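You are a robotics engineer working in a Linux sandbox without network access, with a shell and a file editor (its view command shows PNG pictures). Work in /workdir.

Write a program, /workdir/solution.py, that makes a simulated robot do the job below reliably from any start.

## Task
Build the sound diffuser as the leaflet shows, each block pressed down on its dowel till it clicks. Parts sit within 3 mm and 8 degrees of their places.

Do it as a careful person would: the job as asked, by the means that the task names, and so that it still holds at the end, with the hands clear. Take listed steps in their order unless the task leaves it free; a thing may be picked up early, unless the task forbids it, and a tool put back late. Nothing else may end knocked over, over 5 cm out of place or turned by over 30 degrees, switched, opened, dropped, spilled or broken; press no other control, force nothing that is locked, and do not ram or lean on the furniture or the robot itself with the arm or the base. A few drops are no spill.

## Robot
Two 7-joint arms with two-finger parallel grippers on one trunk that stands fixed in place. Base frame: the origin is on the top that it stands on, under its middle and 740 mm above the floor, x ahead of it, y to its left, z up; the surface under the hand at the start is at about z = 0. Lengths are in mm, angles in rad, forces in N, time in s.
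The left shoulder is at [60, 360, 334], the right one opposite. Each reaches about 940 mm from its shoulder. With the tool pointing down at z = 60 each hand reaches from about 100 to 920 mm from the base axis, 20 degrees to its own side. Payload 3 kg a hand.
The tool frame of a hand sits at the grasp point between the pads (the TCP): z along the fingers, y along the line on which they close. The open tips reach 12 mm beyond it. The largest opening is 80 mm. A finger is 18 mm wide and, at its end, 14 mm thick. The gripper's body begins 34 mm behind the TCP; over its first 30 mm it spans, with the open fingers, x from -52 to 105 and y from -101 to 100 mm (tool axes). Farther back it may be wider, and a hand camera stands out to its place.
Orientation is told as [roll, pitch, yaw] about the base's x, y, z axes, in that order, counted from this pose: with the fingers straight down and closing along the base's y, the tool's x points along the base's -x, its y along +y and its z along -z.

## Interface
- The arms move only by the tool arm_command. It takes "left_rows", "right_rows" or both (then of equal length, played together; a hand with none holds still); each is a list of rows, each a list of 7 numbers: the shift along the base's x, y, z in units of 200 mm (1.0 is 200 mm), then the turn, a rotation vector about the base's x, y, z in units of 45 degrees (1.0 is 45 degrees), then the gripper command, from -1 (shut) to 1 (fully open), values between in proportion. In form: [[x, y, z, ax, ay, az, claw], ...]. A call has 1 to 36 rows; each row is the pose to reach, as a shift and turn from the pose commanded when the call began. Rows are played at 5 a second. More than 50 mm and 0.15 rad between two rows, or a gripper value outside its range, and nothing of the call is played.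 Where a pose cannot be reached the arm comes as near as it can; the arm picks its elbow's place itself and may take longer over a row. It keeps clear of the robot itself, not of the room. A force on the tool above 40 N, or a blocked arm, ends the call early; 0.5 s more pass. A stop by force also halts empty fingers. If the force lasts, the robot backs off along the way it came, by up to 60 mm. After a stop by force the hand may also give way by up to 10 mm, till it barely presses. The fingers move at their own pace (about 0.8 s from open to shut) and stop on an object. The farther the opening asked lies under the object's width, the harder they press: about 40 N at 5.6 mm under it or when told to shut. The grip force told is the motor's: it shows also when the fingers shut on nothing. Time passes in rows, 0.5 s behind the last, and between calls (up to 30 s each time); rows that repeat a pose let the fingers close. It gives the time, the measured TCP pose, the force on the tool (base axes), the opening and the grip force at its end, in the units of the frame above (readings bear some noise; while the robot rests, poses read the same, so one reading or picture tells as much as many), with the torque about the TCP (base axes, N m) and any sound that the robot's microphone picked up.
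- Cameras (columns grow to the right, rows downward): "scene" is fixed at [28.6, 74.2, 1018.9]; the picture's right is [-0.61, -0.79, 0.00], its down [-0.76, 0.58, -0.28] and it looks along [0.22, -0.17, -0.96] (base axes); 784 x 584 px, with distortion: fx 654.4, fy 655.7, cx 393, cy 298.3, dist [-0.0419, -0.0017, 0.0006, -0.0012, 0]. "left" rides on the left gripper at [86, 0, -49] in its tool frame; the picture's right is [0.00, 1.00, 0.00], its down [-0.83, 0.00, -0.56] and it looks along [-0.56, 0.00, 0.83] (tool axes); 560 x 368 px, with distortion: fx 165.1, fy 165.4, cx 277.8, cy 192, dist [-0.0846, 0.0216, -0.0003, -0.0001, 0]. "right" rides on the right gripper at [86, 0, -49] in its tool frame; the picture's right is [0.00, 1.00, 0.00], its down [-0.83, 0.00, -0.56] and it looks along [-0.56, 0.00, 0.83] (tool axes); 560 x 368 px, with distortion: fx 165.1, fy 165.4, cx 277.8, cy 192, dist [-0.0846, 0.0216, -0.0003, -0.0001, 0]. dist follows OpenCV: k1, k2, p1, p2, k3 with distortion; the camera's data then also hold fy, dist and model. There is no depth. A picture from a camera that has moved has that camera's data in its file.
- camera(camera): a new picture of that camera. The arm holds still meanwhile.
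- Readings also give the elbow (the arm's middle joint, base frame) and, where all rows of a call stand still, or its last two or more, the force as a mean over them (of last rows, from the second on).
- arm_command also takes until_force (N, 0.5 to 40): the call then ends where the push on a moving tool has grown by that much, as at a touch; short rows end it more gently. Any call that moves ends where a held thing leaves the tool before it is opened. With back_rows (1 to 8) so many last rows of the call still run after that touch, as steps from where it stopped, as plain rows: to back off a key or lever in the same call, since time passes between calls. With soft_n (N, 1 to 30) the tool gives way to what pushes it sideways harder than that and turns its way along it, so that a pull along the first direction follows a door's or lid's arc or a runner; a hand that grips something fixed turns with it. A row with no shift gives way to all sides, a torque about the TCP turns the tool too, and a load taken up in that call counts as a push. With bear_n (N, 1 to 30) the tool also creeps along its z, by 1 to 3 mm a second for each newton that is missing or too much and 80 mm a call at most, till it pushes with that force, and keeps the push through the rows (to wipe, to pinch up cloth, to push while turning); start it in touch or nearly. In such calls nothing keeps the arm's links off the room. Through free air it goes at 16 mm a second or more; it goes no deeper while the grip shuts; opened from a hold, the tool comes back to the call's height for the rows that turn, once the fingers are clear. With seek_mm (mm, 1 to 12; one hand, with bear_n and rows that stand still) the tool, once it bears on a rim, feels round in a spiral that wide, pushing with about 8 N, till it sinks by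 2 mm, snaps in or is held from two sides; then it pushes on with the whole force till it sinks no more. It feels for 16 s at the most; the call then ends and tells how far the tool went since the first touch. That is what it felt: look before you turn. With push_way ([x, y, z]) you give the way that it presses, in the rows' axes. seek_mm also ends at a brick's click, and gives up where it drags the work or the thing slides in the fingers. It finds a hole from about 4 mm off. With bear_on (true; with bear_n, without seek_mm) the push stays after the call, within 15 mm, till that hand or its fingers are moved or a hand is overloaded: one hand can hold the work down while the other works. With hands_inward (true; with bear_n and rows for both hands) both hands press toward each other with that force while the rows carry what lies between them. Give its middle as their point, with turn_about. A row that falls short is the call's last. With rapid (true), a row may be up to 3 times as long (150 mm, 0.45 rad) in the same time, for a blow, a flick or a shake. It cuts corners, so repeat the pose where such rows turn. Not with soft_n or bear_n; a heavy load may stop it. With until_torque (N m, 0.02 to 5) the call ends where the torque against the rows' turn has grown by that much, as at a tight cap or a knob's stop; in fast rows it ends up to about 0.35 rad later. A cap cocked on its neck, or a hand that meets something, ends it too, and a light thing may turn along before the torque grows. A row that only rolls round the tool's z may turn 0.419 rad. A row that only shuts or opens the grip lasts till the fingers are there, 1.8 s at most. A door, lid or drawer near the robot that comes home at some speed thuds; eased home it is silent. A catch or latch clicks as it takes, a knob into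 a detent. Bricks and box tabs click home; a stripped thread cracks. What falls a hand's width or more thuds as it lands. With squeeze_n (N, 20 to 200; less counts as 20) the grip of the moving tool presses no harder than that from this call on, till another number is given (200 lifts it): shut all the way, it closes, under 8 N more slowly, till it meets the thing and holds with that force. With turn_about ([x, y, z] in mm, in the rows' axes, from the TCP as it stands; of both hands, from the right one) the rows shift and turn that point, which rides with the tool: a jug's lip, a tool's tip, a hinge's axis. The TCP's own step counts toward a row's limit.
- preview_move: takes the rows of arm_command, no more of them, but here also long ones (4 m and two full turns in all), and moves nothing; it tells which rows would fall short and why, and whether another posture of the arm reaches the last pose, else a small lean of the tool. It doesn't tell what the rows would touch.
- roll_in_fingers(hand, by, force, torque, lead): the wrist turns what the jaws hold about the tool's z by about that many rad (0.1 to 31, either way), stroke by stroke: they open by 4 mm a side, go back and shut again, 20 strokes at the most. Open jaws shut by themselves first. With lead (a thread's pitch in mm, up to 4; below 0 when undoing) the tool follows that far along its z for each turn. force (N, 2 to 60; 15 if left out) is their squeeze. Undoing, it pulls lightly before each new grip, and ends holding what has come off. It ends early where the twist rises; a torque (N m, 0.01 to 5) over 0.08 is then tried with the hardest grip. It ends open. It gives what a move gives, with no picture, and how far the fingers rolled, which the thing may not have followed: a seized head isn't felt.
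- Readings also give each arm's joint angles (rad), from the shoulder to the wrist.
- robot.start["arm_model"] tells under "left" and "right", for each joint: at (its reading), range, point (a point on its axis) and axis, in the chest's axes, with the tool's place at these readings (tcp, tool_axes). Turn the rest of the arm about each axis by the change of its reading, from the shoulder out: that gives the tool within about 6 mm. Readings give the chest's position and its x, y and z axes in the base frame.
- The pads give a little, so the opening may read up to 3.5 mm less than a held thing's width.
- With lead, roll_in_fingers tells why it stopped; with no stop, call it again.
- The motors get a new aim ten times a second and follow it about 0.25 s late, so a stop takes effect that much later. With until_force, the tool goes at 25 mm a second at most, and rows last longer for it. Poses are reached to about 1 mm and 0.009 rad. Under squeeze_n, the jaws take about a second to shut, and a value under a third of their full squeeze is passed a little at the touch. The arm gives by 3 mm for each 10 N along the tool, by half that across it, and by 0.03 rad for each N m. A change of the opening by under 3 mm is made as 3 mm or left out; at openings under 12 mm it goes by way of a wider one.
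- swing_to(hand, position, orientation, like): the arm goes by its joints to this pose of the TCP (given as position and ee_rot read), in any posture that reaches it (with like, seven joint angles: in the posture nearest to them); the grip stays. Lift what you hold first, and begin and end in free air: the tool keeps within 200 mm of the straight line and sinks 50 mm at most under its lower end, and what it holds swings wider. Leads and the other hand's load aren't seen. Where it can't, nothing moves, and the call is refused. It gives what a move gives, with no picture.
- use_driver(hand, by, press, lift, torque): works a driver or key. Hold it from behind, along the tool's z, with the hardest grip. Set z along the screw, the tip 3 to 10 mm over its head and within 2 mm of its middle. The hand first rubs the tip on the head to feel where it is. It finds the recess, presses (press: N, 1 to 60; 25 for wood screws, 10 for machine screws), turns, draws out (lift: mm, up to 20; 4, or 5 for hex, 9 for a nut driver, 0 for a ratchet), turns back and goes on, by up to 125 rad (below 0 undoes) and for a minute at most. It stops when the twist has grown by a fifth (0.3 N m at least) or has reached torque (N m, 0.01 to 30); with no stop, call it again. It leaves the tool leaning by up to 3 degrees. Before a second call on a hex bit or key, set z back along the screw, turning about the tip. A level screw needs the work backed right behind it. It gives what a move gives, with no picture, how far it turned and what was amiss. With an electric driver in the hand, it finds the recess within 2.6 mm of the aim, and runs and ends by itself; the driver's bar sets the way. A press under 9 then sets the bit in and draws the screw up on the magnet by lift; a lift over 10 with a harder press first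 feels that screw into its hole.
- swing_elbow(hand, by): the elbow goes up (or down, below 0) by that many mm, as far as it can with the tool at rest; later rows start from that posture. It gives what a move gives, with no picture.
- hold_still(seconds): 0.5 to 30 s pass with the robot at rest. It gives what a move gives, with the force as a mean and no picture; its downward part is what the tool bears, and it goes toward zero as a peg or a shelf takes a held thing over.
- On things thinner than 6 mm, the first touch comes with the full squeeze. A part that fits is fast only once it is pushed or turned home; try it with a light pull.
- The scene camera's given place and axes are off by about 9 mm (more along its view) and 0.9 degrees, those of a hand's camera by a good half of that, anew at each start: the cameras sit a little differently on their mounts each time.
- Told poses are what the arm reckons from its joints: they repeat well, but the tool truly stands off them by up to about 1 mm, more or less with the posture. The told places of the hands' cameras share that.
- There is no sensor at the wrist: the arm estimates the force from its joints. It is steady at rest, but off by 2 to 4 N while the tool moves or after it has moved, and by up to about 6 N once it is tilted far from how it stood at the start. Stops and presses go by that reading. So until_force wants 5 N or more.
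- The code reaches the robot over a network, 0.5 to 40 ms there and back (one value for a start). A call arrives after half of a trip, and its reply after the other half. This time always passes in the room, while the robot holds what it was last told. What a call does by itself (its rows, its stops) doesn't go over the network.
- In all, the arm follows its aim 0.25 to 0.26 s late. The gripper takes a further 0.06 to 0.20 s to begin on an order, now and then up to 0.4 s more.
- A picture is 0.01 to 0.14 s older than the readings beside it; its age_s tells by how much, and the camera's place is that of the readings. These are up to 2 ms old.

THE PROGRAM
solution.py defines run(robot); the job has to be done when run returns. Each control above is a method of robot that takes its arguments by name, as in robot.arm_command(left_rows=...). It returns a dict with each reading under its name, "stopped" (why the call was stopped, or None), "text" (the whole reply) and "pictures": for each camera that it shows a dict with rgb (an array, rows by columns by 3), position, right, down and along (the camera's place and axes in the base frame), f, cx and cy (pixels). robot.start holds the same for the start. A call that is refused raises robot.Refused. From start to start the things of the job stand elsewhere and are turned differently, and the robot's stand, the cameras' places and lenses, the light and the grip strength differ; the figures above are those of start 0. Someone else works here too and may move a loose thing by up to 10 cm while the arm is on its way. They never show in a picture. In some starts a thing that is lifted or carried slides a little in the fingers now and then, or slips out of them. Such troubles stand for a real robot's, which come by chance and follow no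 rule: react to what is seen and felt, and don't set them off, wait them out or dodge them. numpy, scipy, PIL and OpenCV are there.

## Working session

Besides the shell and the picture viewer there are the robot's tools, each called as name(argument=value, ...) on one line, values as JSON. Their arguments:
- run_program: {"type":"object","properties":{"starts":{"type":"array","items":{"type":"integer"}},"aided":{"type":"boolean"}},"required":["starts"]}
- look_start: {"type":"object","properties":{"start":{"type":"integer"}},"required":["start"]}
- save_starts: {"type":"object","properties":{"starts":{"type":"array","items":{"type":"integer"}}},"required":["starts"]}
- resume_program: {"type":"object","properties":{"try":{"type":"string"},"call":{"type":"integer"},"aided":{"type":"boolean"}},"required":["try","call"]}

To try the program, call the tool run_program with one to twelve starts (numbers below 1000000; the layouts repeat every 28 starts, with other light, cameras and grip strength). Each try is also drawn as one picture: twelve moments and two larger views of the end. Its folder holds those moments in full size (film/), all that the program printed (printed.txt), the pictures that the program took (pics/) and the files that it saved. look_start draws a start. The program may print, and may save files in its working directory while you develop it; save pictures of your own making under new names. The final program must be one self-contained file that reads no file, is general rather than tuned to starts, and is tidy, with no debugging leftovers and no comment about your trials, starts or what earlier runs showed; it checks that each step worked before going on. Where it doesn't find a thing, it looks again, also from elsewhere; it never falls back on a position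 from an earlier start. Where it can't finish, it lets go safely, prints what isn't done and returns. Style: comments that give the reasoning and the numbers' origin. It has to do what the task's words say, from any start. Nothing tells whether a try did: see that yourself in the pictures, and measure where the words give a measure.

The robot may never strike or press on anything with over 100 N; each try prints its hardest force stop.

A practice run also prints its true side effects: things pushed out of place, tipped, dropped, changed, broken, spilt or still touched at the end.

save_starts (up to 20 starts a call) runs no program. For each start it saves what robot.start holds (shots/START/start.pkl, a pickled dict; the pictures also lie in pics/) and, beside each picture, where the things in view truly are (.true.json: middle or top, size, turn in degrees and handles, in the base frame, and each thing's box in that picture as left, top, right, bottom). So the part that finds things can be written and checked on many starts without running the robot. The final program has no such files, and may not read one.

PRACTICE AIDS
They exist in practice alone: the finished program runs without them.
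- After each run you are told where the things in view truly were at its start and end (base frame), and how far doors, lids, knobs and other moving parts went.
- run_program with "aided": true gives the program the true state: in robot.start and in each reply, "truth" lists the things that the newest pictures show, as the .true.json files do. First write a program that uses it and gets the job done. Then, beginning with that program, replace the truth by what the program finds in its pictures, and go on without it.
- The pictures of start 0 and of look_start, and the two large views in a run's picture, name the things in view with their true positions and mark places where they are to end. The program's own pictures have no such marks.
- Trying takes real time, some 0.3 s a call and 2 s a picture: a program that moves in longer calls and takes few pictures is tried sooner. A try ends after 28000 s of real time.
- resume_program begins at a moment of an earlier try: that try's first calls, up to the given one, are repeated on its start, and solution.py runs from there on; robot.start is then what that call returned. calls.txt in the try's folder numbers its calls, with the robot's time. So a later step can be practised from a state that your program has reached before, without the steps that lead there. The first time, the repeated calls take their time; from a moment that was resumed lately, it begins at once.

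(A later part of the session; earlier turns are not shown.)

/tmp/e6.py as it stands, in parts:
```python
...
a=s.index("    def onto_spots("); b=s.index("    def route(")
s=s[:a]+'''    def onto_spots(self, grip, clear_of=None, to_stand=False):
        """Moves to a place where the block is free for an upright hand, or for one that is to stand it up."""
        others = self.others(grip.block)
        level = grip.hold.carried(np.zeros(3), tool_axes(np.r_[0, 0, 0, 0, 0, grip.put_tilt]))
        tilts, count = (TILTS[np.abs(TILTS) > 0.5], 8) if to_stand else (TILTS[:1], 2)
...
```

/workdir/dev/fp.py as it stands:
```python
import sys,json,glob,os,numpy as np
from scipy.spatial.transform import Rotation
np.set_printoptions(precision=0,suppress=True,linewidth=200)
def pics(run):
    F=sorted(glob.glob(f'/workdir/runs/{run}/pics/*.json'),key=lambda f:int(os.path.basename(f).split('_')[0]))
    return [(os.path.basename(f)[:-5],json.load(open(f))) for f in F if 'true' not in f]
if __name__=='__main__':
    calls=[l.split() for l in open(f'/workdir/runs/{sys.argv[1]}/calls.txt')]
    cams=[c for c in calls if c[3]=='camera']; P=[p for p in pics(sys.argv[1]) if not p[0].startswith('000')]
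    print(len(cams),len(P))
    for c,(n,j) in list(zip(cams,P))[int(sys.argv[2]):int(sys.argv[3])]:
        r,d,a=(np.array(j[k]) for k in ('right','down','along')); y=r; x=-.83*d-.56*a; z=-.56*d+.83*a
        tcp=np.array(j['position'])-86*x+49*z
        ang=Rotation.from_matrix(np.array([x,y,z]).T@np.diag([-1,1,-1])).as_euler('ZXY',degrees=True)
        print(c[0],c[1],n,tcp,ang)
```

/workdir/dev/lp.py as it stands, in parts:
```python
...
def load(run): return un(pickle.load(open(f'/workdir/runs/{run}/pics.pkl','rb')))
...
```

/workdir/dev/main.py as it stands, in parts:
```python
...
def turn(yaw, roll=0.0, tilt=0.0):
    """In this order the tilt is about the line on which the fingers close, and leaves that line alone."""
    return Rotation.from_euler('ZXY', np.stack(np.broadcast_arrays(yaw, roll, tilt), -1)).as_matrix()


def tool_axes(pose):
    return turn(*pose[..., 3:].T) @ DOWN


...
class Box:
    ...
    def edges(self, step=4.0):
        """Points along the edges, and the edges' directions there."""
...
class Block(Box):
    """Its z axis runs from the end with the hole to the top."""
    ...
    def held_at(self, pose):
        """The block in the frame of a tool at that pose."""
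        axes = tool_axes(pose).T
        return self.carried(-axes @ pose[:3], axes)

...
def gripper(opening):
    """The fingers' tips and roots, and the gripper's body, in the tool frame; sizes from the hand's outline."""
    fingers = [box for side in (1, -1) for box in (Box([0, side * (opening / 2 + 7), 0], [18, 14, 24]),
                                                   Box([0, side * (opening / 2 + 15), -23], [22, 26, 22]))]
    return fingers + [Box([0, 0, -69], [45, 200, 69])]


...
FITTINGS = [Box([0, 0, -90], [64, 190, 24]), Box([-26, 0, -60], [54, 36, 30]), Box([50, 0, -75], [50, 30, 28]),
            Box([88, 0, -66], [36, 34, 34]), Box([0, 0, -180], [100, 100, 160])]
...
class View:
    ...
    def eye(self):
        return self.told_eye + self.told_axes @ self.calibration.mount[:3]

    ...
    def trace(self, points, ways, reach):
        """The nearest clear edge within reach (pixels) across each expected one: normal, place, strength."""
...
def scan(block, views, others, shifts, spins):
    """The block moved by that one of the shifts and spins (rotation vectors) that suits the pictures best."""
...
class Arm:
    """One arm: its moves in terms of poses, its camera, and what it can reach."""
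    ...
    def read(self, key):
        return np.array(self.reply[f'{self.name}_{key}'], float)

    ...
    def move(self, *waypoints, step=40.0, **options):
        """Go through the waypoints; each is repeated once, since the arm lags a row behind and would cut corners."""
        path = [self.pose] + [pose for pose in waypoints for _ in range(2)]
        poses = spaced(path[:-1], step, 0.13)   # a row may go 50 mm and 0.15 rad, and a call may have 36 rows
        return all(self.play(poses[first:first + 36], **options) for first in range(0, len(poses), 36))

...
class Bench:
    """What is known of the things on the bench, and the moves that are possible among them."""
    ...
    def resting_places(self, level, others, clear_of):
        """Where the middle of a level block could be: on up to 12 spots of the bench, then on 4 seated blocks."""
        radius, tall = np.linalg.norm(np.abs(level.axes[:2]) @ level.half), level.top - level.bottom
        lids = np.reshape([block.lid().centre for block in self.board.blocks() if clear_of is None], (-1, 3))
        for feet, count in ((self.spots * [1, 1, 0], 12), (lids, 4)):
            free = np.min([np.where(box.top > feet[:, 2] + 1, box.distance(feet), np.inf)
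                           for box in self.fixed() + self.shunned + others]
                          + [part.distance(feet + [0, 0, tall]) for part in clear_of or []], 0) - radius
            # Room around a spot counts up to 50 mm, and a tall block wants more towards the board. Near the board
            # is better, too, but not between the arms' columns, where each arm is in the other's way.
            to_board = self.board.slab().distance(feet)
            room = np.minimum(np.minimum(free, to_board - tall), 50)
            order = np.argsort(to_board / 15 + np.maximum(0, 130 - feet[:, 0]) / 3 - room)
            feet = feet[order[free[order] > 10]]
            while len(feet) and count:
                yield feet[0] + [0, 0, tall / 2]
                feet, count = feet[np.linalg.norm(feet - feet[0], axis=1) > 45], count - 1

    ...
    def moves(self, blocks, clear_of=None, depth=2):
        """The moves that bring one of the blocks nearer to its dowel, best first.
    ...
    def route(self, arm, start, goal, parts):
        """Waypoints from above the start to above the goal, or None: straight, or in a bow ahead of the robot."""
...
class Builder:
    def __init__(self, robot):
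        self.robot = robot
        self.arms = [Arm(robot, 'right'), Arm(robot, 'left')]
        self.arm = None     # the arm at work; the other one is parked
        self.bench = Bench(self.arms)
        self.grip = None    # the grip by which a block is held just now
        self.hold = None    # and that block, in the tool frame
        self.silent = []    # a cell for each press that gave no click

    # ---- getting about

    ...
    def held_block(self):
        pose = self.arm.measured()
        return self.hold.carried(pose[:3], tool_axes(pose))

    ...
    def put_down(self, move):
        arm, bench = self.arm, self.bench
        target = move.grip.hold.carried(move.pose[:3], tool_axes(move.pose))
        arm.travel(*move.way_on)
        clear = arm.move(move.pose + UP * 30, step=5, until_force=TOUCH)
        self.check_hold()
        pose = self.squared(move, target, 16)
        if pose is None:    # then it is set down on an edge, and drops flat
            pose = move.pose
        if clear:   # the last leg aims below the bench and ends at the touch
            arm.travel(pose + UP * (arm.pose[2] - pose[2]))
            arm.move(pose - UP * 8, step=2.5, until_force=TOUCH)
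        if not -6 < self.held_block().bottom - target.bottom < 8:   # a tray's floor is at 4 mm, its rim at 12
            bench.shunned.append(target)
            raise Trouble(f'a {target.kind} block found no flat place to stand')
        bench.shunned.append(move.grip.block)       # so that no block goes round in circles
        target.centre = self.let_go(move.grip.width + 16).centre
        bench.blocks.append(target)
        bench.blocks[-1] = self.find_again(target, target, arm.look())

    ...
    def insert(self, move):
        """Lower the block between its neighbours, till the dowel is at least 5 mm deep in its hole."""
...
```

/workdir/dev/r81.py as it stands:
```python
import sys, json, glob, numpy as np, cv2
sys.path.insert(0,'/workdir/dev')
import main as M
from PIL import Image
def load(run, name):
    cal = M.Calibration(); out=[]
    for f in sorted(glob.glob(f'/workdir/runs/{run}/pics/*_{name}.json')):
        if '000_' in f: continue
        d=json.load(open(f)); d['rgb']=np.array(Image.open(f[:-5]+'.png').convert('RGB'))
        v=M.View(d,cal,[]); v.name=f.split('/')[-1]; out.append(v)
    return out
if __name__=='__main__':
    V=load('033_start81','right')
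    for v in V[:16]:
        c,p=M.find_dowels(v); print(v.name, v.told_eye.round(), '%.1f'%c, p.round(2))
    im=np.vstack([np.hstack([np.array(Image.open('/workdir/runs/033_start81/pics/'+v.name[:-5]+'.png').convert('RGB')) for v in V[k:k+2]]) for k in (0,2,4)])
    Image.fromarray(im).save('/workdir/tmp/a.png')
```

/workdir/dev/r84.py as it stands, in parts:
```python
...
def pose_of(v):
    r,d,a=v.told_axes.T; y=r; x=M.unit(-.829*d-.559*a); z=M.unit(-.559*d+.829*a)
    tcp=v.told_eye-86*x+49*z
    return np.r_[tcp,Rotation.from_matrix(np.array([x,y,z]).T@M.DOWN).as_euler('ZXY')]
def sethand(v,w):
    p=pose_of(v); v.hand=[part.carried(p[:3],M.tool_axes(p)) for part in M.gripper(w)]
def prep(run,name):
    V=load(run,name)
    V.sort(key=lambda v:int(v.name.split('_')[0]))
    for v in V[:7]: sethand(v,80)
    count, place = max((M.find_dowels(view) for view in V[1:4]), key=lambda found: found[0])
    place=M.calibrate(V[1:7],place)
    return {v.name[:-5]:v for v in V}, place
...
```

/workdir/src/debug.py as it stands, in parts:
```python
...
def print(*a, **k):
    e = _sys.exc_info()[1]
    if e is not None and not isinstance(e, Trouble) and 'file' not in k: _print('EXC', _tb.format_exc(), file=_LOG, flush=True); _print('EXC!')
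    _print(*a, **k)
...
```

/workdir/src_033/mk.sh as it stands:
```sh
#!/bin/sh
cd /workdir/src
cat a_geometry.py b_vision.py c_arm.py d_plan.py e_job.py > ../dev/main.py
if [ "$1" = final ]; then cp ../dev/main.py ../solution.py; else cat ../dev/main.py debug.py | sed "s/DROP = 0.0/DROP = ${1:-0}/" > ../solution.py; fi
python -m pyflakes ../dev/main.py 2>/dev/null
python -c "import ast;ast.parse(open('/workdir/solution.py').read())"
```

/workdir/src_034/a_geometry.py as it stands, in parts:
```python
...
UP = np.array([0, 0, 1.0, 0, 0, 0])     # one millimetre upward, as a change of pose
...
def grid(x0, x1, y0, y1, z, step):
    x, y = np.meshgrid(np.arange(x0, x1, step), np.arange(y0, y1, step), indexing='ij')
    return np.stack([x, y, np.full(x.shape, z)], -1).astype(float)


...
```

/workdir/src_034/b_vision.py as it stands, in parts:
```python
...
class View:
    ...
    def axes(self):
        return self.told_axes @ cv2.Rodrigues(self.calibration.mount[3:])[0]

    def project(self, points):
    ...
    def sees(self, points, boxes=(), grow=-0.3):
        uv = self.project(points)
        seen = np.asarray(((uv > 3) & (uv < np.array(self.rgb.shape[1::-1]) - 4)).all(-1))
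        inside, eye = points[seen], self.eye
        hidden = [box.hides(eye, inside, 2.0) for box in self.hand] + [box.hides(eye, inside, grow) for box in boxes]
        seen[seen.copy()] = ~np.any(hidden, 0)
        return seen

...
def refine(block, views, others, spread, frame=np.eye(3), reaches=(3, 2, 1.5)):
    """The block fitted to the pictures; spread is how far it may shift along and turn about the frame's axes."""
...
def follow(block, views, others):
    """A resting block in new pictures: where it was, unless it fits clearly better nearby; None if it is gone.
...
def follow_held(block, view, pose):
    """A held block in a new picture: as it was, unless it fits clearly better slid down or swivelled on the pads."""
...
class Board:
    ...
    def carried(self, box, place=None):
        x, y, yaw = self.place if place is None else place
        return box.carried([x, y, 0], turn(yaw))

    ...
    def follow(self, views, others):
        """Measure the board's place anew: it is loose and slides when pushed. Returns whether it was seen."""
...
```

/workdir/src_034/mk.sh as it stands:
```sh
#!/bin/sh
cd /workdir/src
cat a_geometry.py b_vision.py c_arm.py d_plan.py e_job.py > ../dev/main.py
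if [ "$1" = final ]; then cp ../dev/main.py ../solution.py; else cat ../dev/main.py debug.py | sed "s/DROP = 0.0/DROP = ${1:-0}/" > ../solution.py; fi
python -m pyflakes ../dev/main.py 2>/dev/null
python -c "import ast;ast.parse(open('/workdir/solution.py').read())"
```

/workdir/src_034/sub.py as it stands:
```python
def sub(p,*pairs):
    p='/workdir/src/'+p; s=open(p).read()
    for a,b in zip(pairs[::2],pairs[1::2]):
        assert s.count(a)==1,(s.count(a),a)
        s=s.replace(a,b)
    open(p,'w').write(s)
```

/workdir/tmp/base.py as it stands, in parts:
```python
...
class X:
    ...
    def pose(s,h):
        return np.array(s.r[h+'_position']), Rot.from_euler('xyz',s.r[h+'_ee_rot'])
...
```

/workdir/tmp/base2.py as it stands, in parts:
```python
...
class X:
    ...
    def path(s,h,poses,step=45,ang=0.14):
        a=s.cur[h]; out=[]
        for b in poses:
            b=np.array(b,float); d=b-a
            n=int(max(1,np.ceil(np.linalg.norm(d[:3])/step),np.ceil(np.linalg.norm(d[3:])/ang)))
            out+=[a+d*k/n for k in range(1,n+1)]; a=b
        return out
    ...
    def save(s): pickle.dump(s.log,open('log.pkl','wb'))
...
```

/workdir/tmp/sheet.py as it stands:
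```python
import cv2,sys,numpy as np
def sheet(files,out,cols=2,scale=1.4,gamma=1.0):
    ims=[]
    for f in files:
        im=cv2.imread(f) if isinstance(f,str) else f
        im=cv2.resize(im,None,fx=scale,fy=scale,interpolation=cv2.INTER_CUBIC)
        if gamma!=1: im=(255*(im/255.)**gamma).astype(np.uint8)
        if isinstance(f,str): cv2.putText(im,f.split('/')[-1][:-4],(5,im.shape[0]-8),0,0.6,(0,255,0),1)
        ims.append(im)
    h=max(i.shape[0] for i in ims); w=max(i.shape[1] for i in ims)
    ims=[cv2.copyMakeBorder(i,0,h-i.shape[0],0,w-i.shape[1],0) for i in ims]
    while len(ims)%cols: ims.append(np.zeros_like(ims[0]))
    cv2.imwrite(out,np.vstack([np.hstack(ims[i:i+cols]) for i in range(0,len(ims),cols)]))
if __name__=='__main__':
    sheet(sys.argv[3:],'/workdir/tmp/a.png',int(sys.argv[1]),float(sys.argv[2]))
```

```bash
cd /workdir && python dev/fp.py 034_start84 14 110; cat dev/r84.py
```

```text
179 179
60 132.1 074_left [ 209. -250.  147.] [-177.   -0.   -0.]
63 137.8 078_left [ 210. -249.   51.] [-177.    0.   -1.]
66 140.2 082_left [ 210. -249.   29.] [-177.   -0.   -0.]
69 144.3 085_left [ 279. -148.  160.] [178.  -0.  -0.]
72 149.7 089_left [ 279. -150.   67.] [178.   0.  -0.]
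80 160.3 098_left [ 279. -148.  146.] [178.   0.  -1.]
90 188.9 110_right [203. 146. 146.] [ 7. -0.  0.]
93 194.3 114_right [204. 145.  49.] [ 7.  0. -0.]
96 196.7 117_right [204. 146.  28.] [ 7.  0. -0.]
99 202.2 120_right [247.  -0. 158.] [87.  0. -0.]
102 207.7 124_right [247.  -1.  66.] [87.  0. -1.]
111 220.0 134_right [246.   0. 144.] [87.  0. -0.]
115 225.2 138_right [142. 226. 146.] [128.   0. -15.]
118 230.6 142_right [143. 225.  47.] [128.   0. -15.]
121 233.0 145_right [142. 226.  25.] [128.  -0. -15.]
124 238.0 148_right [320. -83. 158.] [ 87.   0. -15.]
130 249.7 155_right [ 507. -292.   54.] [ 60.  -0. -15.]
138 265.2 164_right [ 540. -385.   54.] [ 30.  -0. -15.]
146 283.9 173_right [ 461. -356.   54.] [180.   0. -15.]
154 303.8 183_right [406. -20.  54.] [ -0.   0. -15.]
162 319.4 191_right [203. 149.  55.] [ -0.   0. -15.]
170 338.9 201_right [ 449. -260.   54.] [180.  -0. -15.]
178 357.8 210_right [461. 292.  53.] [180.  -0. -15.]
186 374.7 218_right [ 97. 165.  54.] [120.   0. -15.]
201 404.9 235_right [ 397. -330.  308.] [-0.  0. 25.]
204 407.8 238_right [347.   2. 339.] [ 0. -0. 25.]
207 410.7 241_right [322. 186. 302.] [60. -0. 20.]
210 412.8 244_right [170. 137. 276.] [90. -0. 10.]
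215 428.4 250_right [189. 247. 182.] [120.   0.  -0.]
219 434.6 254_right [ 80. 171. 183.] [-120.   -0.   -0.]
229 449.2 265_right [ 92. 119. 182.] [90. -0. -0.]
233 462.4 269_right [ 93. 172. 146.] [120.   0.  -1.]
236 467.8 272_right [ 93. 172.  47.] [120.   0.  -1.]
239 470.2 275_right [ 92. 173.  23.] [120.   0.  -1.]
242 475.1 279_right [204. -67. 158.] [87. -0. -0.]
245 480.5 282_right [204. -68.  65.] [88. -0. -1.]
253 491.3 290_right [205. -67. 144.] [88. -0. -2.]
263 519.2 301_left [ 284. -324.  146.] [-177.   -0.   -0.]
266 522.6 304_left [ 284. -324.  100.] [-176.   -0.   -0.]
269 525.0 307_left [ 284. -325.   78.] [-177.   -0.   -0.]
273 537.8 312_left [548. 315. 105.] [-30.   0.  -0.]
279 546.6 318_left [547. 317. 146.] [-30.   0.  -1.]
283 555.7 322_left [ 210. -324.  148.] [-178.    0.  -15.]
286 561.1 326_left [ 212. -324.   53.] [-178.   -0.  -15.]
289 563.6 329_left [ 211. -325.   30.] [-178.    0.  -15.]
296 574.1 336_left [397. 331. 308.] [ 0. -0. 25.]
302 582.8 342_left [348.   1. 339.] [ 0. -0. 25.]
305 585.7 345_left [ 321. -185.  304.] [-60.  -0.  20.]
308 588.6 348_left [ 171. -136.  277.] [-90.  -0.  10.]
312 604.2 353_left [ 320. -392.  188.] [-120.   -0.   -0.]
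316 606.4 357_left [ 236. -263.  186.] [-120.    0.   -0.]
320 612.8 361_left [ 273. -429.  155.] [30. -0. 25.]
324 631.3 365_left [ 223. -317.  147.] [179.  -0.   0.]
327 636.7 369_left [ 223. -317.   52.] [179.   0.  -0.]
330 639.1 372_left [ 225. -316.   29.] [179.   0.  -0.]
333 643.7 375_left [323. -72. 160.] [178.  -0.  -0.]
336 649.1 378_left [323. -73.  67.] [177.   0.   0.]
344 659.6 386_left [322. -73. 146.] [177.   0.  -0.]
351 670.2 393_left [116.  -0. 191.] [-30.   0.  -0.]
361 713.4 405_right [129.  98. 146.] [-147.    0.   -0.]
364 718.4 408_right [129.  98.  60.] [-148.   -0.   -0.]
367 721.0 411_right [128.  97.  31.] [-148.   -0.   -0.]
371 728.4 415_right [247.   9. 106.] [150.  -0.  -0.]
377 736.5 421_right [248.   9. 146.] [150.  -0.  -1.]
381 742.5 425_right [235.  17. 148.] [150.   0.  50.]
384 745.7 429_right [232.  18. 105.] [150.  -0.  50.]
387 748.5 432_right [232.  17.  73.] [150.   0.  50.]
391 757.0 436_right [248.  -3. 116.] [ 90.   0. -40.]
397 764.8 442_right [248.  -1. 165.] [ 90.   0. -40.]
408 791.2 454_right [247.   9. 146.] [90. -0. -0.]
411 793.8 457_right [247.  11. 115.] [90.  0. -0.]
414 796.5 460_right [247.  11.  88.] [90.  0. -0.]
417 799.8 463_right [207. -28. 178.] [87.  0. -0.]
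420 805.0 466_right [207. -27.  96.] [87.  0. -0.]
428 817.2 474_right [207. -27. 144.] [87. -0. -1.]
438 845.1 485_left [ 284. -250.  147.] [-176.    0.   -0.]
441 849.5 488_left [ 285. -249.   76.] [-176.    0.   -1.]
444 852.2 491_left [ 285. -249.   48.] [-176.    0.   -0.]
447 857.1 494_left [ 318. -153.  178.] [177.  -0.  -0.]
450 862.1 497_left [ 319. -151.   97.] [177.   0.  -0.]
458 874.4 506_left [ 317. -150.  147.] [177.   0.  -0.]
468 904.4 516_right [283. 271. 147.] [179.   0.  15.]
471 908.6 519_right [282. 270.  78.] [178.   0.  15.]
474 911.0 522_right [282. 269.  54.] [178.   0.  15.]
477 916.7 525_right [325.   5. 184.] [87.  0. 15.]
480 922.2 529_right [326.   6.  92.] [87.  0. 15.]
488 932.8 537_right [326.   6. 145.] [87.  0. 14.]
492 939.1 541_right [283. 195. 145.] [178.   0.  15.]
495 943.3 544_right [281. 195.  76.] [178.   0.  15.]
498 945.7 547_right [281. 194.  52.] [178.   0.  15.]
501 950.4 550_right [281. -72. 183.] [177.   0.  15.]
504 955.5 553_right [279. -71. 101.] [177.   0.  14.]
513 970.0 562_right [279. -71. 146.] [177.  -0.  14.]
523 999.6 573_left [ 284. -400.  148.] [-179.   -0.   -0.]
526 1003.1 576_left [ 283. -399.  100.] [-180.   -0.   -0.]
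529 1005.7 579_left [ 285. -399.   73.] [-180.   -0.    0.]
import sys; sys.path.insert(0,'/workdir/dev')
from r81 import *
from scipy.spatial.transform import Rotation
np.set_printoptions(precision=2,suppress=True,linewidth=200)
def pose_of(v):
    r,d,a=v.told_axes.T; y=r; x=M.unit(-.829*d-.559*a); z=M.unit(-.559*d+.829*a)
    tcp=v.told_eye-86*x+49*z
    return np.r_[tcp,Rotation.from_matrix(np.array([x,y,z]).T@M.DOWN).as_euler('ZXY')]
def sethand(v,w):
    p=pose_of(v); v.hand=[part.carried(p[:3],M.tool_axes(p)) for part in M.gripper(w)]
def prep(run,name):
    V=load(run,name)
    V.sort(key=lambda v:int(v.name.split('_')[0]))
    for v in V[:7]: sethand(v,80)
    count, place = max((M.find_dowels(view) for view in V[1:4]), key=lambda found: found[0])
    place=M.calibrate(V[1:7],place)
    return {v.name[:-5]:v for v in V}, place
if __name__=='__main__':
    D,place=prep('033_start84','right'); print(place, D['520_right'].calibration)
    b=M.Block('honey',[210,-400,29],M.turn(0.0))
    for n in ('514','517','520'):
        v=D[n+'_right']; sethand(v,54); b=M.follow(b,[v],[]); print(n,b.centre,b.score, pose_of(v))
    hold=b.held_at(pose_of(v)); hold.centre*=[1,0,1]
    pitch=lambda h: np.degrees(np.arctan2(*h.axes[[0,2],2]))
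    print(hold.centre,pitch(hold))
    ims=[]
    for n in ('525','533','542'):
        v=D[n+'_right']; sethand(v,37.4); p=pose_of(v)
        blk=hold.carried(p[:3],M.tool_axes(p))
        st=M.refine(blk,[v],[],(1.5, 0.7, 1.5, 0.003, 0.015, 0.003),M.tool_axes(p))
        f=M.follow_held(blk,v,p); 
        im=cv2.resize(np.uint8(255*(v.rgb/255)**0.6),None,fx=4,fy=4,interpolation=cv2.INTER_CUBIC)
        for bb,c in ((blk,(0,255,0)),(f,(255,0,255))):
            pts=bb.edges(2)[0]; pts=pts[v.sees(pts,[bb])]
            for u in v.project(pts): cv2.circle(im,tuple(np.int32(u*4+1.5)),1,c,-1)
        ims.append(im[880:1460,860:1360])
        hold=f.held_at(p)
        print(n,'stayed %.2f'%st.score,'found %.2f'%f.score,hold.centre,pitch(hold))
    Image.fromarray(np.hstack(ims)).save('/workdir/tmp/a.png')
```

```bash
cd /workdir && for r in 027 033 034 038; do ls -ld --time-style=+%H:%M runs/${r}_start* | awk '{printf "%s ", $6}'; echo $r; done; ls -l --time-style=+%H:%M src_034; cat dev/lp.py | head -40; python -c "
from PIL import Image
import numpy as np
ims=[np.array(Image.open(f'runs/034_start84/pics/{n}_right.png').convert('RGB').crop((200,190,360,368)).resize((400,445),Image.BICUBIC)) for n in ('145','148','155','218')]
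Image.fromarray(np.uint8(255*(np.hstack(ims)/255)**0.7)).save('/tmp/a.png')"
```

```text
02:55 03:00 03:21 03:36 02:58 03:01 03:16 03:16 03:10 03:12 03:21 02:56 027
06:20 06:13 06:12 06:19 06:08 06:17 06:17 06:19 05:45 06:21 06:22 06:58 033
08:21 08:13 08:09 08:05 08:10 08:07 08:08 08:07 08:04 08:12 08:05 08:16 034
09:02 08:59 038
total 236
-rw-r--r-- 1 agent agent   9507 07:22 a_geometry.py
-rw-r--r-- 1 agent agent  34333 07:22 b_vision.py
-rw-r--r-- 1 agent agent   9682 07:22 c_arm.py
-rw-r--r-- 1 agent agent  21678 07:22 d_plan.py
-rw-r--r-- 1 agent agent   8184 07:22 debug.py
-rw-r--r-- 1 agent agent  31271 07:22 e_job.py
-rwxr-xr-x 1 agent agent    368 07:22 mk.sh
-rw-r--r-- 1 agent agent 106471 07:22 solution_final.py
-rw-r--r-- 1 agent agent    199 07:22 sub.py
import pickle,sys,numpy as np,cv2
sys.path.insert(0,'/workdir/tmp')
from main import *
from sheet import sheet
np.set_printoptions(precision=2,suppress=True,linewidth=200)
def un(o):
    if isinstance(o,dict) and '__' in o:
        x=object.__new__(globals()[o['__']]); x.__dict__.update({k:un(v) for k,v in o.items() if k!='__'}); return x
    if isinstance(o,dict): return {k:un(v) for k,v in o.items()}
    if isinstance(o,list): return [un(v) for v in o]
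    return o
def load(run): return un(pickle.load(open(f'/workdir/runs/{run}/pics.pkl','rb')))
def view(p): return View(p['pic'],p['cal'],[part.carried(p['pose'][:3],tool_axes(p['pose'])) for part in gripper(p['width'])])
def draw(p,boxes=(),scale=2,gamma=.6,board=False,crop=None):
    v=view(p); im=cv2.resize(p['pic']['rgb'][...,::-1],None,fx=scale,fy=scale,interpolation=cv2.INTER_CUBIC); im=np.ascontiguousarray((255*(im/255.)**gamma).astype(np.uint8))
    def dots(P,c):
        for u,w in (v.project(P)+.5)*scale-.5: cv2.circle(im,(int(round(u)),int(round(w))),0,c,1)
    for b in boxes:
        P,W=b.edges(2); dots(P[v.sees(P,[b])],(0,255,0))
    if board:
        P,W,bx=p['board'].model([])(p['board'].place); dots(P[v.sees(P,bx+list(boxes))],(255,0,255))
    if crop: im=im[crop[1]*scale:crop[3]*scale,crop[0]*scale:crop[2]*scale].copy()
    return im
def held(p): return p['hold'].carried(p['pose'][:3],tool_axes(p['pose']))
_un=un
def un(o):
    x=_un(o)
    if isinstance(x,Block): x.half=np.array([SIDE,SIDE,HEIGHT[x.kind]])/2
    return x
```

View /tmp/a.png

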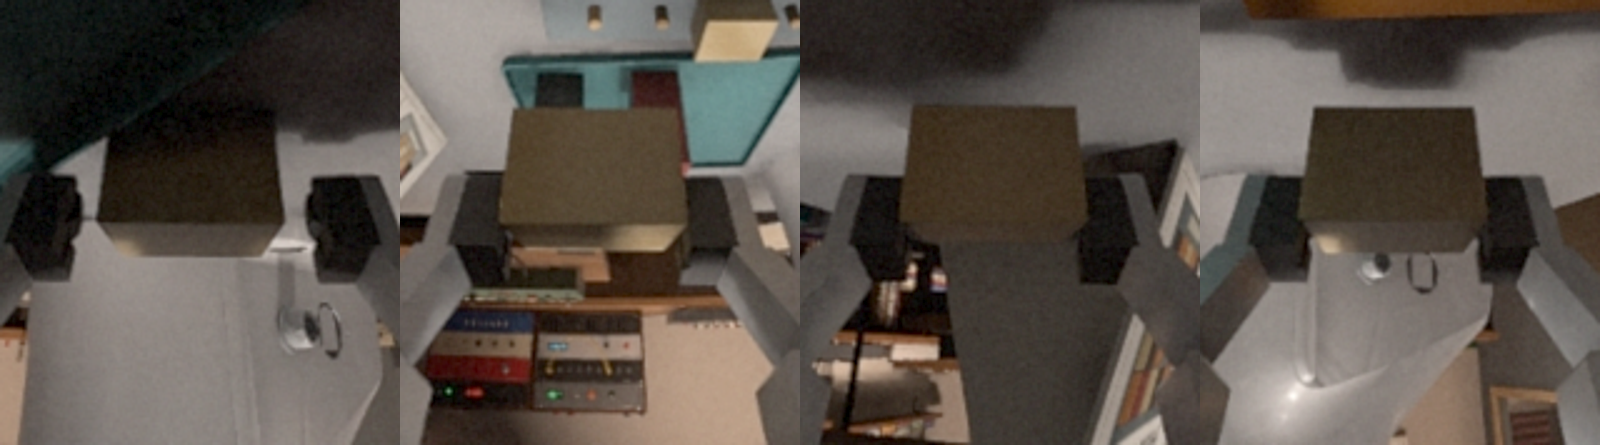

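```bash
cd /workdir && ./src/mk.sh final && grep -n "def follow_held" -A42 src/b_vision.py && cat > dev/r84f.py <<'EOF'
from r84 import *
D,place=prep('034_start84','right'); print(place)
b=M.Block('pale',[137,233,12.5],M.turn(np.radians(128)))
for n in ('138','142','145'):
    v=D[n+'_right']; sethand(v,54); b=M.follow(b,[v],[]); print(n,b.centre,b.score, pose_of(v))
hold=b.held_at(pose_of(v)); hold.centre*=[1,0,1]
pitch=lambda h: np.degrees(np.arctan2(*h.axes[[0,2],2]))
print(hold.centre,pitch(hold)); h0=hold
ims=[]
for n in ('148','155','164','173','218'):
    v=D[n+'_right']; sethand(v,37.4); p=pose_of(v)
    blk=hold.carried(p[:3],M.tool_axes(p))
    st=M.refine(h0.carried(p[:3],M.tool_axes(p)),[v],[],(1.5, 0.7, 1.5, 0.003, 0.015, 0.003),M.tool_axes(p))
    f=M.follow_held(blk,v,p)
    im=cv2.resize(np.uint8(255*(v.rgb/255)**0.6),None,fx=3,fy=3,interpolation=cv2.INTER_CUBIC)
    for bb,c in ((st,(0,255,0)),(f,(255,0,255))):
        pts=bb.edges(2)[0]; pts=pts[v.sees(pts,[bb])]
        for u in v.project(pts): cv2.circle(im,tuple(np.int32(u*3+1)),1,c,-1)
    ims.append(im[620:1000,660:1020])
    hold=f.held_at(p)
    print(n,'original %.2f'%st.score,st.held_at(p).centre,pitch(st.held_at(p)),'found %.2f'%f.score,hold.centre,pitch(hold))
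Image.fromarray(np.hstack(ims)).save('/workdir/tmp/a.png')
EOF
cd dev && time python r84f.py
```

```text
216:def follow_held(block, view, pose):
217-    """A held block in a new picture: as it was, unless it fits clearly better slid down or swivelled on the pads."""
218-    axes = tool_axes(pose)
219-    stayed = refine(block, [view], [], (1.5, 0.7, 1.5, 0.003, 0.015, 0.003), axes)
220-    # From 35 degrees of tilt on, the camera looks straight down on the block, and false slides fit its few edges, too.
221-    if pose[5] > np.radians(35) and stayed.score > 0.45:
222-        return stayed
223-    closing, pads = axes[:, 1], pose[:3] + PADS * axes[:, 2]
224-    shifts = grid(-4.5, 5, -15, 5, 0, 1.5).reshape(-1, 3) @ [np.cross(closing, UP[:3]), UP[:3], closing]
225-    slides = []
226-    for spin in Rotation.from_rotvec(np.outer(np.arange(-3, 4) * 0.1, closing)).as_matrix():
227-        swivelled = block.carried(pads - spin @ pads, spin)
228-        guess = scan(swivelled, [view], [], shifts, np.outer([-0.033, 0, 0.033], closing))
229-        slides.append(refine(guess, [view], [], (2, 0.7, 2, 0.003, 0.04, 0.003), axes))
230-    slid = max(slides, key=lambda slide: slide.score)
231-    return slid if slid.score > stayed.score + 0.08 else stayed
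232-
233-
234-def candidates(views, kind, known):
235-    """Blocks of one kind, upright or lying, best first: patches of its colour at the height of its top."""
236-    found = []
237-    for tilt, tall in ((0, HEIGHT[kind]), (np.pi / 2, SIDE)):
238-        plane = grid(*BENCH, tall + 2, 4.0)     # trays are 4 mm thick, so halfway between tray and bench
239-        weights = np.array([view.sees(plane) * view.steepness(plane) for view in views])
240-        votes = np.array([likeness(view, plane, kind) for view in views])
241-        # Only where the colour shows at all is it worth asking what the known blocks hide.
242-        likely = cv2.dilate(np.uint8((weights * votes).sum(0) > 0.2 * weights.sum(0) + 0.01), np.ones((7, 7))) > 0
243-        for view, weight in zip(views, weights):
244-            weight[likely] *= view.sees(plane[likely], known)
245-        vote = cv2.GaussianBlur(np.float32((weights * votes).sum(0) / (weights.sum(0) + 0.05)), (0, 0), 2.0)
246-        peaks = np.argwhere((vote == cv2.dilate(vote, np.ones((7, 7)))) & (vote > 0.4))
247-        shifts, yaws = grid(-12, 13, -12, 13, 0, 3.0).reshape(-1, 1, 3), np.arange(0, np.pi / 2 + tilt, 0.13)
248-        points, ways = Block(kind, [0, 0, -tall / 2], turn(0, 0, tilt)).lid().edges(7)
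249-        turned = turn(yaws).transpose(0, 2, 1)[:, None]
250-        for i, j in sorted(peaks, key=lambda peak: -vote[tuple(peak)])[:30]:
251-            best = [views[k] for k in np.argsort(-weights[:, i, j])[:4] if weights[k, i, j] > 0.05]
252-            if not best or any(box.distance(plane[i, j] - [0, 0, 10]) == 0 for box in known):
253-                continue
254-            support = sum(view.support(plane[i, j] + shifts + points @ turned, ways @ turned) for view in best).mean(-1)
255-            yaw, shift = np.unravel_index(support.argmax(), support.shape)
256-            if support.max() > 0.12 * len(best):
257-                centre = plane[i, j] + shifts[shift, 0] - [0, 0, tall / 2]
258-                found.append(confirmed(Block(kind, centre, turn(yaws[yaw], 0, tilt)), best, known))
[255.79 -70.1   -0.04]
138 [137.12 233.06  11.91] 0.6924508764867797 [142.36 226.02 145.73   2.24   0.    -0.26]
142 [136.19 233.26  12.71] 0.7363841380927035 [142.92 224.9   47.26   2.23   0.    -0.27]
145 [135.91 233.79  13.07] 0.7466936828718881 [142.06 225.66  25.06   2.24  -0.    -0.27]
[-6.69 -0.   14.24] -164.79756171867444
148 original 0.59 [-5.82  0.22 13.88] -164.60619666792138 found 0.75 [-5.44  0.27 14.96] -160.74125464822492
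155 original 0.48 [-5.53  0.25 14.65] -164.83880133796947 found 0.53 [-4.94  0.25 15.28] -160.75758540653936
164 original 0.52 [-5.68  0.22 13.93] -164.81462564370588 found 0.67 [-4.86  0.25 15.51] -159.13549847030538
173 original 0.47 [-5.93  0.15 13.99] -164.42078071491306 found 0.81 [-4.73  0.25 15.46] -159.0633509184352
218 original 0.72 [-6.14  0.25 14.74] -164.4970567331878 found 0.81 [-5.78  0.29 14.58] -163.5572232003534
real	0m19.924s
user	0m17.458s
sys	0m0.996s
```

View /workdir/tmp/a.png

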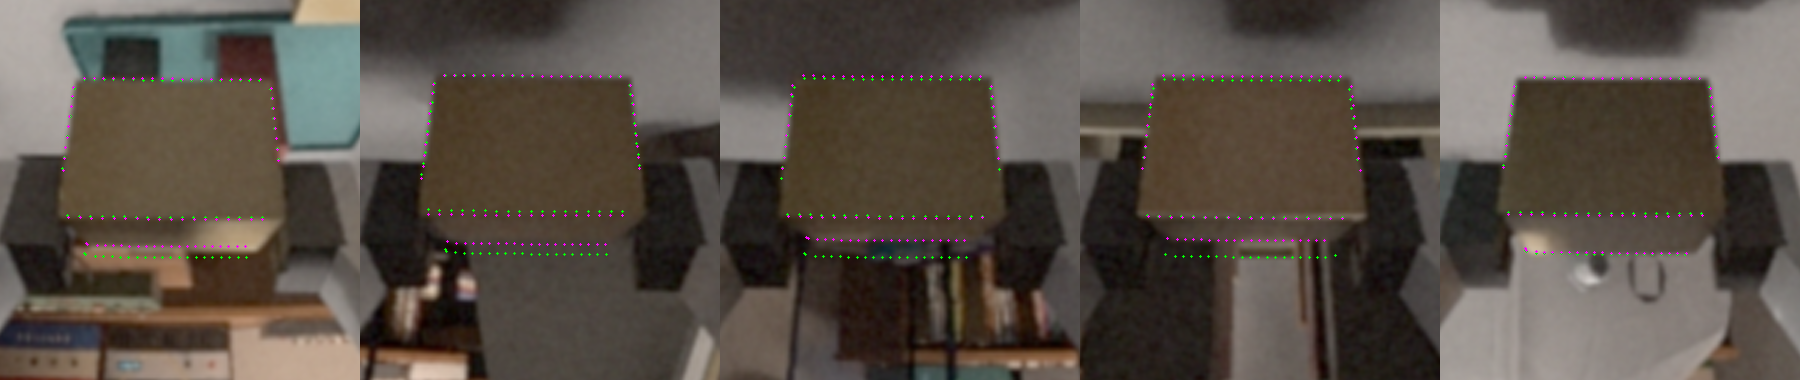

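```bash
cd /workdir && awk 'NR>1{printf "%s %s d=%.1f %s\n",$1,$2,$2-p,$4} {p=$2}' runs/034_start84/calls.txt | sed -n '113,200p' | paste - - - - ; grep -n "^PADS" src/a_geometry.py; cat > dev/r84g.py <<'EOF'
from r84 import *
D,place=prep('034_start84','right')
b=M.Block('pale',[137,233,12.5],M.turn(np.radians(128)))
for n in ('138','142','145'):
    v=D[n+'_right']; sethand(v,54); b=M.follow(b,[v],[])
hold=b.held_at(pose_of(v)); hold.centre*=[1,0,1]
pitch=lambda h: np.degrees(np.arctan2(*h.axes[[0,2],2]))
v=D['148_right']; sethand(v,37.4); pose=pose_of(v)
for dx,dz,dp in ((0,0,0),(1,0,0),(-1,0,0),(0,1,0.03),(0,-1,-0.03),(1,-1,0.02)):
    h=hold.carried(np.array([dx,0,dz]),np.eye(3)); h.axes=Rotation.from_rotvec([0,dp,0]).as_matrix()@h.axes
    block=h.carried(pose[:3],M.tool_axes(pose))
    axes = M.tool_axes(pose); closing, pads = axes[:, 1], pose[:3] + M.PADS * axes[:, 2]
    shifts = M.grid(-4.5, 5, -15, 5, 0, 1.5).reshape(-1, 3) @ [np.cross(closing, M.UP[:3]), M.UP[:3], closing]
    out=[]
    for spin in Rotation.from_rotvec(np.outer(np.arange(-3, 4) * 0.1, closing)).as_matrix():
        sw = block.carried(pads - spin @ pads, spin)
        g = M.scan(sw, [v], [], shifts, np.outer([-0.033, 0, 0.033], closing))
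        f=M.refine(g, [v], [], (2, 0.7, 2, 0.003, 0.04, 0.003), axes); q=f.held_at(pose)
        out.append('%.2f(%.0f,%.0f,%.0f)'%(f.score,q.centre[0],q.centre[2],pitch(q)))
    print(' '.join(out))
EOF
cd dev && python r84g.py
```

```text
114 225.2 d=2.5 arm_command	115 225.2 d=0.0 camera	116 226.1 d=0.9 arm_command	117 230.6 d=4.5 arm_command
118 230.6 d=0.0 camera	119 231.5 d=0.9 arm_command	120 233.0 d=1.5 arm_command	121 233.0 d=0.0 camera
122 234.6 d=1.6 arm_command	123 237.9 d=3.3 arm_command	124 238.0 d=0.1 camera	125 238.5 d=0.5 preview_move
126 239.2 d=0.7 arm_command	127 241.6 d=2.4 preview_move	128 244.3 d=2.7 arm_command	129 249.6 d=5.3 arm_command
130 249.7 d=0.1 camera	131 250.7 d=1.0 arm_command	132 253.8 d=3.1 arm_command	133 253.9 d=0.1 preview_move
134 255.4 d=1.5 arm_command	135 257.7 d=2.3 preview_move	136 259.6 d=1.9 arm_command	137 265.2 d=5.6 arm_command
138 265.2 d=0.0 camera	139 266.2 d=1.0 arm_command	140 269.2 d=3.0 arm_command	141 269.3 d=0.1 preview_move
142 270.8 d=1.5 arm_command	143 273.2 d=2.4 preview_move	144 278.4 d=5.2 arm_command	145 283.9 d=5.5 arm_command
146 283.9 d=0.0 camera	147 284.9 d=1.0 arm_command	148 288.2 d=3.3 arm_command	149 288.3 d=0.1 preview_move
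150 289.6 d=1.3 arm_command	151 292.3 d=2.7 preview_move	152 298.2 d=5.9 arm_command	153 303.8 d=5.6 arm_command
154 303.8 d=0.0 camera	155 304.7 d=0.9 arm_command	156 308.1 d=3.4 arm_command	157 308.2 d=0.1 preview_move
158 309.7 d=1.5 arm_command	159 311.5 d=1.8 preview_move	160 313.9 d=2.4 arm_command	161 319.4 d=5.5 arm_command
162 319.4 d=0.0 camera	163 320.3 d=0.9 arm_command	164 323.6 d=3.3 arm_command	165 323.6 d=0.0 preview_move
166 325.0 d=1.4 arm_command	167 327.4 d=2.4 preview_move	168 333.3 d=5.9 arm_command	169 338.9 d=5.6 arm_command
170 338.9 d=0.0 camera	171 339.8 d=0.9 arm_command	172 343.3 d=3.5 arm_command	173 343.4 d=0.1 preview_move
174 344.7 d=1.3 arm_command	175 348.4 d=3.7 preview_move	176 352.2 d=3.8 arm_command	177 357.8 d=5.6 arm_command
178 357.8 d=0.0 camera	179 358.8 d=1.0 arm_command	180 362.4 d=3.6 arm_command	181 362.5 d=0.1 preview_move
182 363.9 d=1.4 arm_command	183 366.1 d=2.2 preview_move	184 369.1 d=3.0 arm_command	185 374.6 d=5.5 arm_command
186 374.7 d=0.1 camera	187 375.6 d=0.9 arm_command	188 379.1 d=3.5 arm_command	189 379.4 d=0.3 preview_move
190 380.7 d=1.3 arm_command	191 389.6 d=8.9 arm_command	192 391.9 d=2.3 arm_command	193 393.3 d=1.4 arm_command
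194 395.0 d=1.7 arm_command	195 396.2 d=1.2 arm_command	196 396.2 d=0.0 preview_move	197 399.4 d=3.2 arm_command
198 401.5 d=2.1 swing_to	199 401.6 d=0.1 preview_move	200 404.9 d=3.3 arm_command	201 404.9 d=0.0 camera
36:PADS = 2.9                              # the pads' middle lies this far beyond the TCP
0.54(-6,6,178) 0.47(-6,9,-176) 0.57(-4,11,-168) 0.66(-6,15,-162) 0.75(-5,15,-161) 0.72(-7,19,-152) 0.74(-7,20,-150)
0.52(-4,9,175) 0.46(-5,8,-175) 0.58(-4,11,-168) 0.78(-5,14,-162) 0.74(-6,15,-161) 0.73(-7,19,-152) 0.71(-6,20,-150)
0.50(-13,11,-180) 0.53(-8,9,-179) 0.58(-6,12,-168) 0.66(-6,15,-162) 0.75(-5,15,-161) 0.72(-7,19,-152) 0.73(-7,22,-146)
0.53(-9,9,-179) 0.44(-6,10,-173) 0.57(-4,12,-167) 0.70(-6,15,-162) 0.65(-6,15,-161) 0.73(-7,20,-150) 0.72(-6,21,-146)
0.52(-5,9,174) 0.53(-5,7,-178) 0.55(-6,12,-168) 0.66(-6,15,-163) 0.70(-6,15,-161) 0.71(-7,20,-152) 0.73(-7,21,-148)
0.53(-5,7,-178) 0.53(-7,8,-178) 0.59(-5,12,-168) 0.74(-5,14,-162) 0.67(-6,15,-161) 0.69(-7,19,-152) 0.66(-6,20,-147)
```

```bash
cd /workdir && cat src/sub.py && cd src && python - <<'EOF'
from sub import sub
sub('b_vision.py',
"""    slid = max(slides, key=lambda slide: slide.score)
""",
"""    # Where the block's top is seen edge-on, a greater swivel with a longer slide gives the same outline. Of fits
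    # that are about as good, the one with the least swivel is taken: 0.2 rad more has to gain 0.05 in score.
    slid = max(slides, key=lambda slide: slide.score - Rotation.from_matrix(slide.axes @ block.axes.T).magnitude() / 4)
""")
sub('d_plan.py',
"""            # is better, too, but not between the arms' columns, where each arm is in the other's way.
""",
"""            # is better, too, but not between the arms' columns, where each arm is in the other's way. Places
            # within 220 mm of the mast (88 for the wrist, 130 for the forearm's bulge) come last.
""",
"""            order = np.argsort(to_board / 15 + np.maximum(0, 130 - feet[:, 0]) / 3 - room)
""",
"""            cramped = np.maximum(0, 130 - feet[:, 0]) / 3 + np.maximum(0, 220 - np.linalg.norm(feet[:, :2], axis=1))
            order = np.argsort(to_board / 15 + cramped - room)
""")
sub('e_job.py',
"""        self.silent = []    # a cell for each press that gave no click
""",
"""        self.silent = []    # a cell for each press that gave no click
        self.uneven = []    # a grip for each spot where its block came to rest too high or too low
""",
"""        if not -6 < self.held_block().bottom - target.bottom < 8:   # a tray's floor is at 4 mm, its rim at 12
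            bench.shunned.append(target)
""",
"""        # A tray's floor is at 4 mm, its rim at 12. If a third spot seems uneven too, it is the hold that is misjudged.
        if not -6 < self.held_block().bottom - target.bottom < 8 and self.uneven.count(move.grip) < 2:
            self.uneven.append(move.grip)
            bench.shunned.append(target)
""")
EOF
cd .. && ./src/mk.sh final && awk 'length>120' solution.py; diff solution.py src_034/solution_final.py; cp dev/main.py tmp/main.py; ls runs/*/pics.pkl | wc -l; ls runs/*/pics.pkl | tail -40 | tr '\n' ' '
cat > dev/pl.py <<'EOF'
import sys,time; sys.path.insert(0,'/workdir/dev')
from lp import *
import glob, main as M
st=pickle.load(open(sorted(glob.glob('/workdir/shots/*/start.pkl'))[0],'rb'))
class R: start=st
for run in sys.argv[1:]:
    P=load(run); tr=open(f'/workdir/runs/{run}/trace.txt').read().split('\n')
    for i,l in enumerate(tr):
        if l.startswith('MOVE') and '-> None' in l:
            k=int(next(x for x in tr[i:] if x.startswith('   pic')).split()[1]); p=P[k]
            w=l.replace('[',' ').replace(']',' ').split(); c=np.array(w[3:6],float); goal=np.array(w[w.index('None')+1:][:2],float)
            if np.linalg.norm(goal)>235: continue
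            q=P[k-1]
            arms=[Arm(R,'right'),Arm(R,'left')]; b=Bench(arms); b.board=p['board']; b.leaflet=p['leaflet']; b.spots=p['spots']
            blk=min(q['blocks'],key=lambda x:np.linalg.norm(x.centre-c)); 
            if np.linalg.norm(blk.centre-c)>5: print('?',l[:150]); continue
            b.blocks=p['blocks']+[blk]
            t=time.time(); out=[]
            for m in itertools.islice(b.moves([blk]),12):
                g=m.grip
                if b.route(g.arm,g.pose,m.pose,gripper(g.width)+FITTINGS+[g.hold]): out.append('%s %s %s'%(g.arm.name[0],m.cell,m.pose.round(1)))
                if len(out)==3: break
            print(run,w[1],w[2],c.round(),'was',goal.round(),'now',out,'%.0fs'%(time.time()-t),flush=True)
EOF
cd dev; (timeout 200 python pl.py 038_start89 > /tmp/p1.txt 2>&1 &  timeout 200 python pl.py 038_start84 > /tmp/p2.txt 2>&1; wait); cat /tmp/p1.txt /tmp/p2.txt
```

```text
def sub(p,*pairs):
    p='/workdir/src/'+p; s=open(p).read()
    for a,b in zip(pairs[::2],pairs[1::2]):
        assert s.count(a)==1,(s.count(a),a)
        s=s.replace(a,b)
    open(p,'w').write(s)
430,432c430
<     # Where the block's top is seen edge-on, a greater swivel with a longer slide gives the same outline. Of fits
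<     # that are about as good, the one with the least swivel is taken: 0.2 rad more has to gain 0.05 in score.
<     slid = max(slides, key=lambda slide: slide.score - Rotation.from_matrix(slide.axes @ block.axes.T).magnitude() / 4)
---
>     slid = max(slides, key=lambda slide: slide.score)
1199,1200c1197
<             # is better, too, but not between the arms' columns, where each arm is in the other's way. Places
<             # within 220 mm of the mast (88 for the wrist, 130 for the forearm's bulge) come last.
---
>             # is better, too, but not between the arms' columns, where each arm is in the other's way.
1203,1204c1200
<             cramped = np.maximum(0, 130 - feet[:, 0]) / 3 + np.maximum(0, 220 - np.linalg.norm(feet[:, :2], axis=1))
<             order = np.argsort(to_board / 15 + cramped - room)
---
>             order = np.argsort(to_board / 15 + np.maximum(0, 130 - feet[:, 0]) / 3 - room)
1325d1320
<         self.uneven = []    # a grip for each spot where its block came to rest too high or too low
1670,1672c1665
<         # A tray's floor is at 4 mm, its rim at 12. If a third spot seems uneven too, it is the hold that is misjudged.
<         if not -6 < self.held_block().bottom - target.bottom < 8 and self.uneven.count(move.grip) < 2:
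<             self.uneven.append(move.grip)
---
>         if not -6 < self.held_block().bottom - target.bottom < 8:   # a tray's floor is at 4 mm, its rim at 12
63
runs/021_start25/pics.pkl runs/021_start6/pics.pkl runs/022_start36/pics.pkl runs/022_start40/pics.pkl runs/022_start42/pics.pkl runs/022_start43/pics.pkl runs/022_start44/pics.pkl runs/022_start45/pics.pkl runs/022_start46/pics.pkl runs/022_start48/pics.pkl runs/022_start51/pics.pkl runs/022_start52/pics.pkl runs/022_start54/pics.pkl runs/022_start55/pics.pkl runs/023_start51/pics.pkl runs/023_start57/pics.pkl runs/023_start58/pics.pkl runs/024_start43/pics.pkl runs/024_start51/pics.pkl runs/024_start59/pics.pkl runs/024_start60/pics.pkl runs/025_start43/pics.pkl runs/026_start30/pics.pkl runs/026_start33/pics.pkl runs/026_start37/pics.pkl runs/026_start38/pics.pkl runs/026_start42/pics.pkl runs/026_start43/pics.pkl runs/026_start47/pics.pkl runs/026_start48/pics.pkl runs/026_start51/pics.pkl runs/026_start53/pics.pkl runs/026_start56/pics.pkl runs/026_start60/pics.pkl runs/032_start42/pics.pkl runs/032_start43/pics.pkl runs/032_start66/pics.pkl runs/032_start69/pics.pkl runs/038_start84/pics.pkl runs/038_start89/pics.pkl 038_start89 right honey [235. 104.  24.] was [127. 136.] now ['r None [138.3 166.1  42.2   2.6   0.   -0.7]', 'r None [512.  268.1  42.2   1.6   0.   -0.7]', 'r None [542.1 305.7  42.2   1.    0.   -0.7]'] 3s
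038_start89 right honey [128. 136.  19.] was [103. 118.] now ['l None [512.  244.5  41.4   1.6   0.    1. ]', 'l None [512.  292.5  41.4   1.6   0.    1. ]', 'l None [470.3 266.8  41.4   1.    0.    1. ]'] 4s
038_start84 left pale [ 209. -325.   16.] was [  81. -128.] now ['l None [547.6 316.7  24.8  -1.    0.   -0.3]', 'l None [415.3 -31.6  24.8  -0.5   0.   -0.3]', 'l None [415.2 -32.   24.8   0.    0.   -0.3]'] 3s
```

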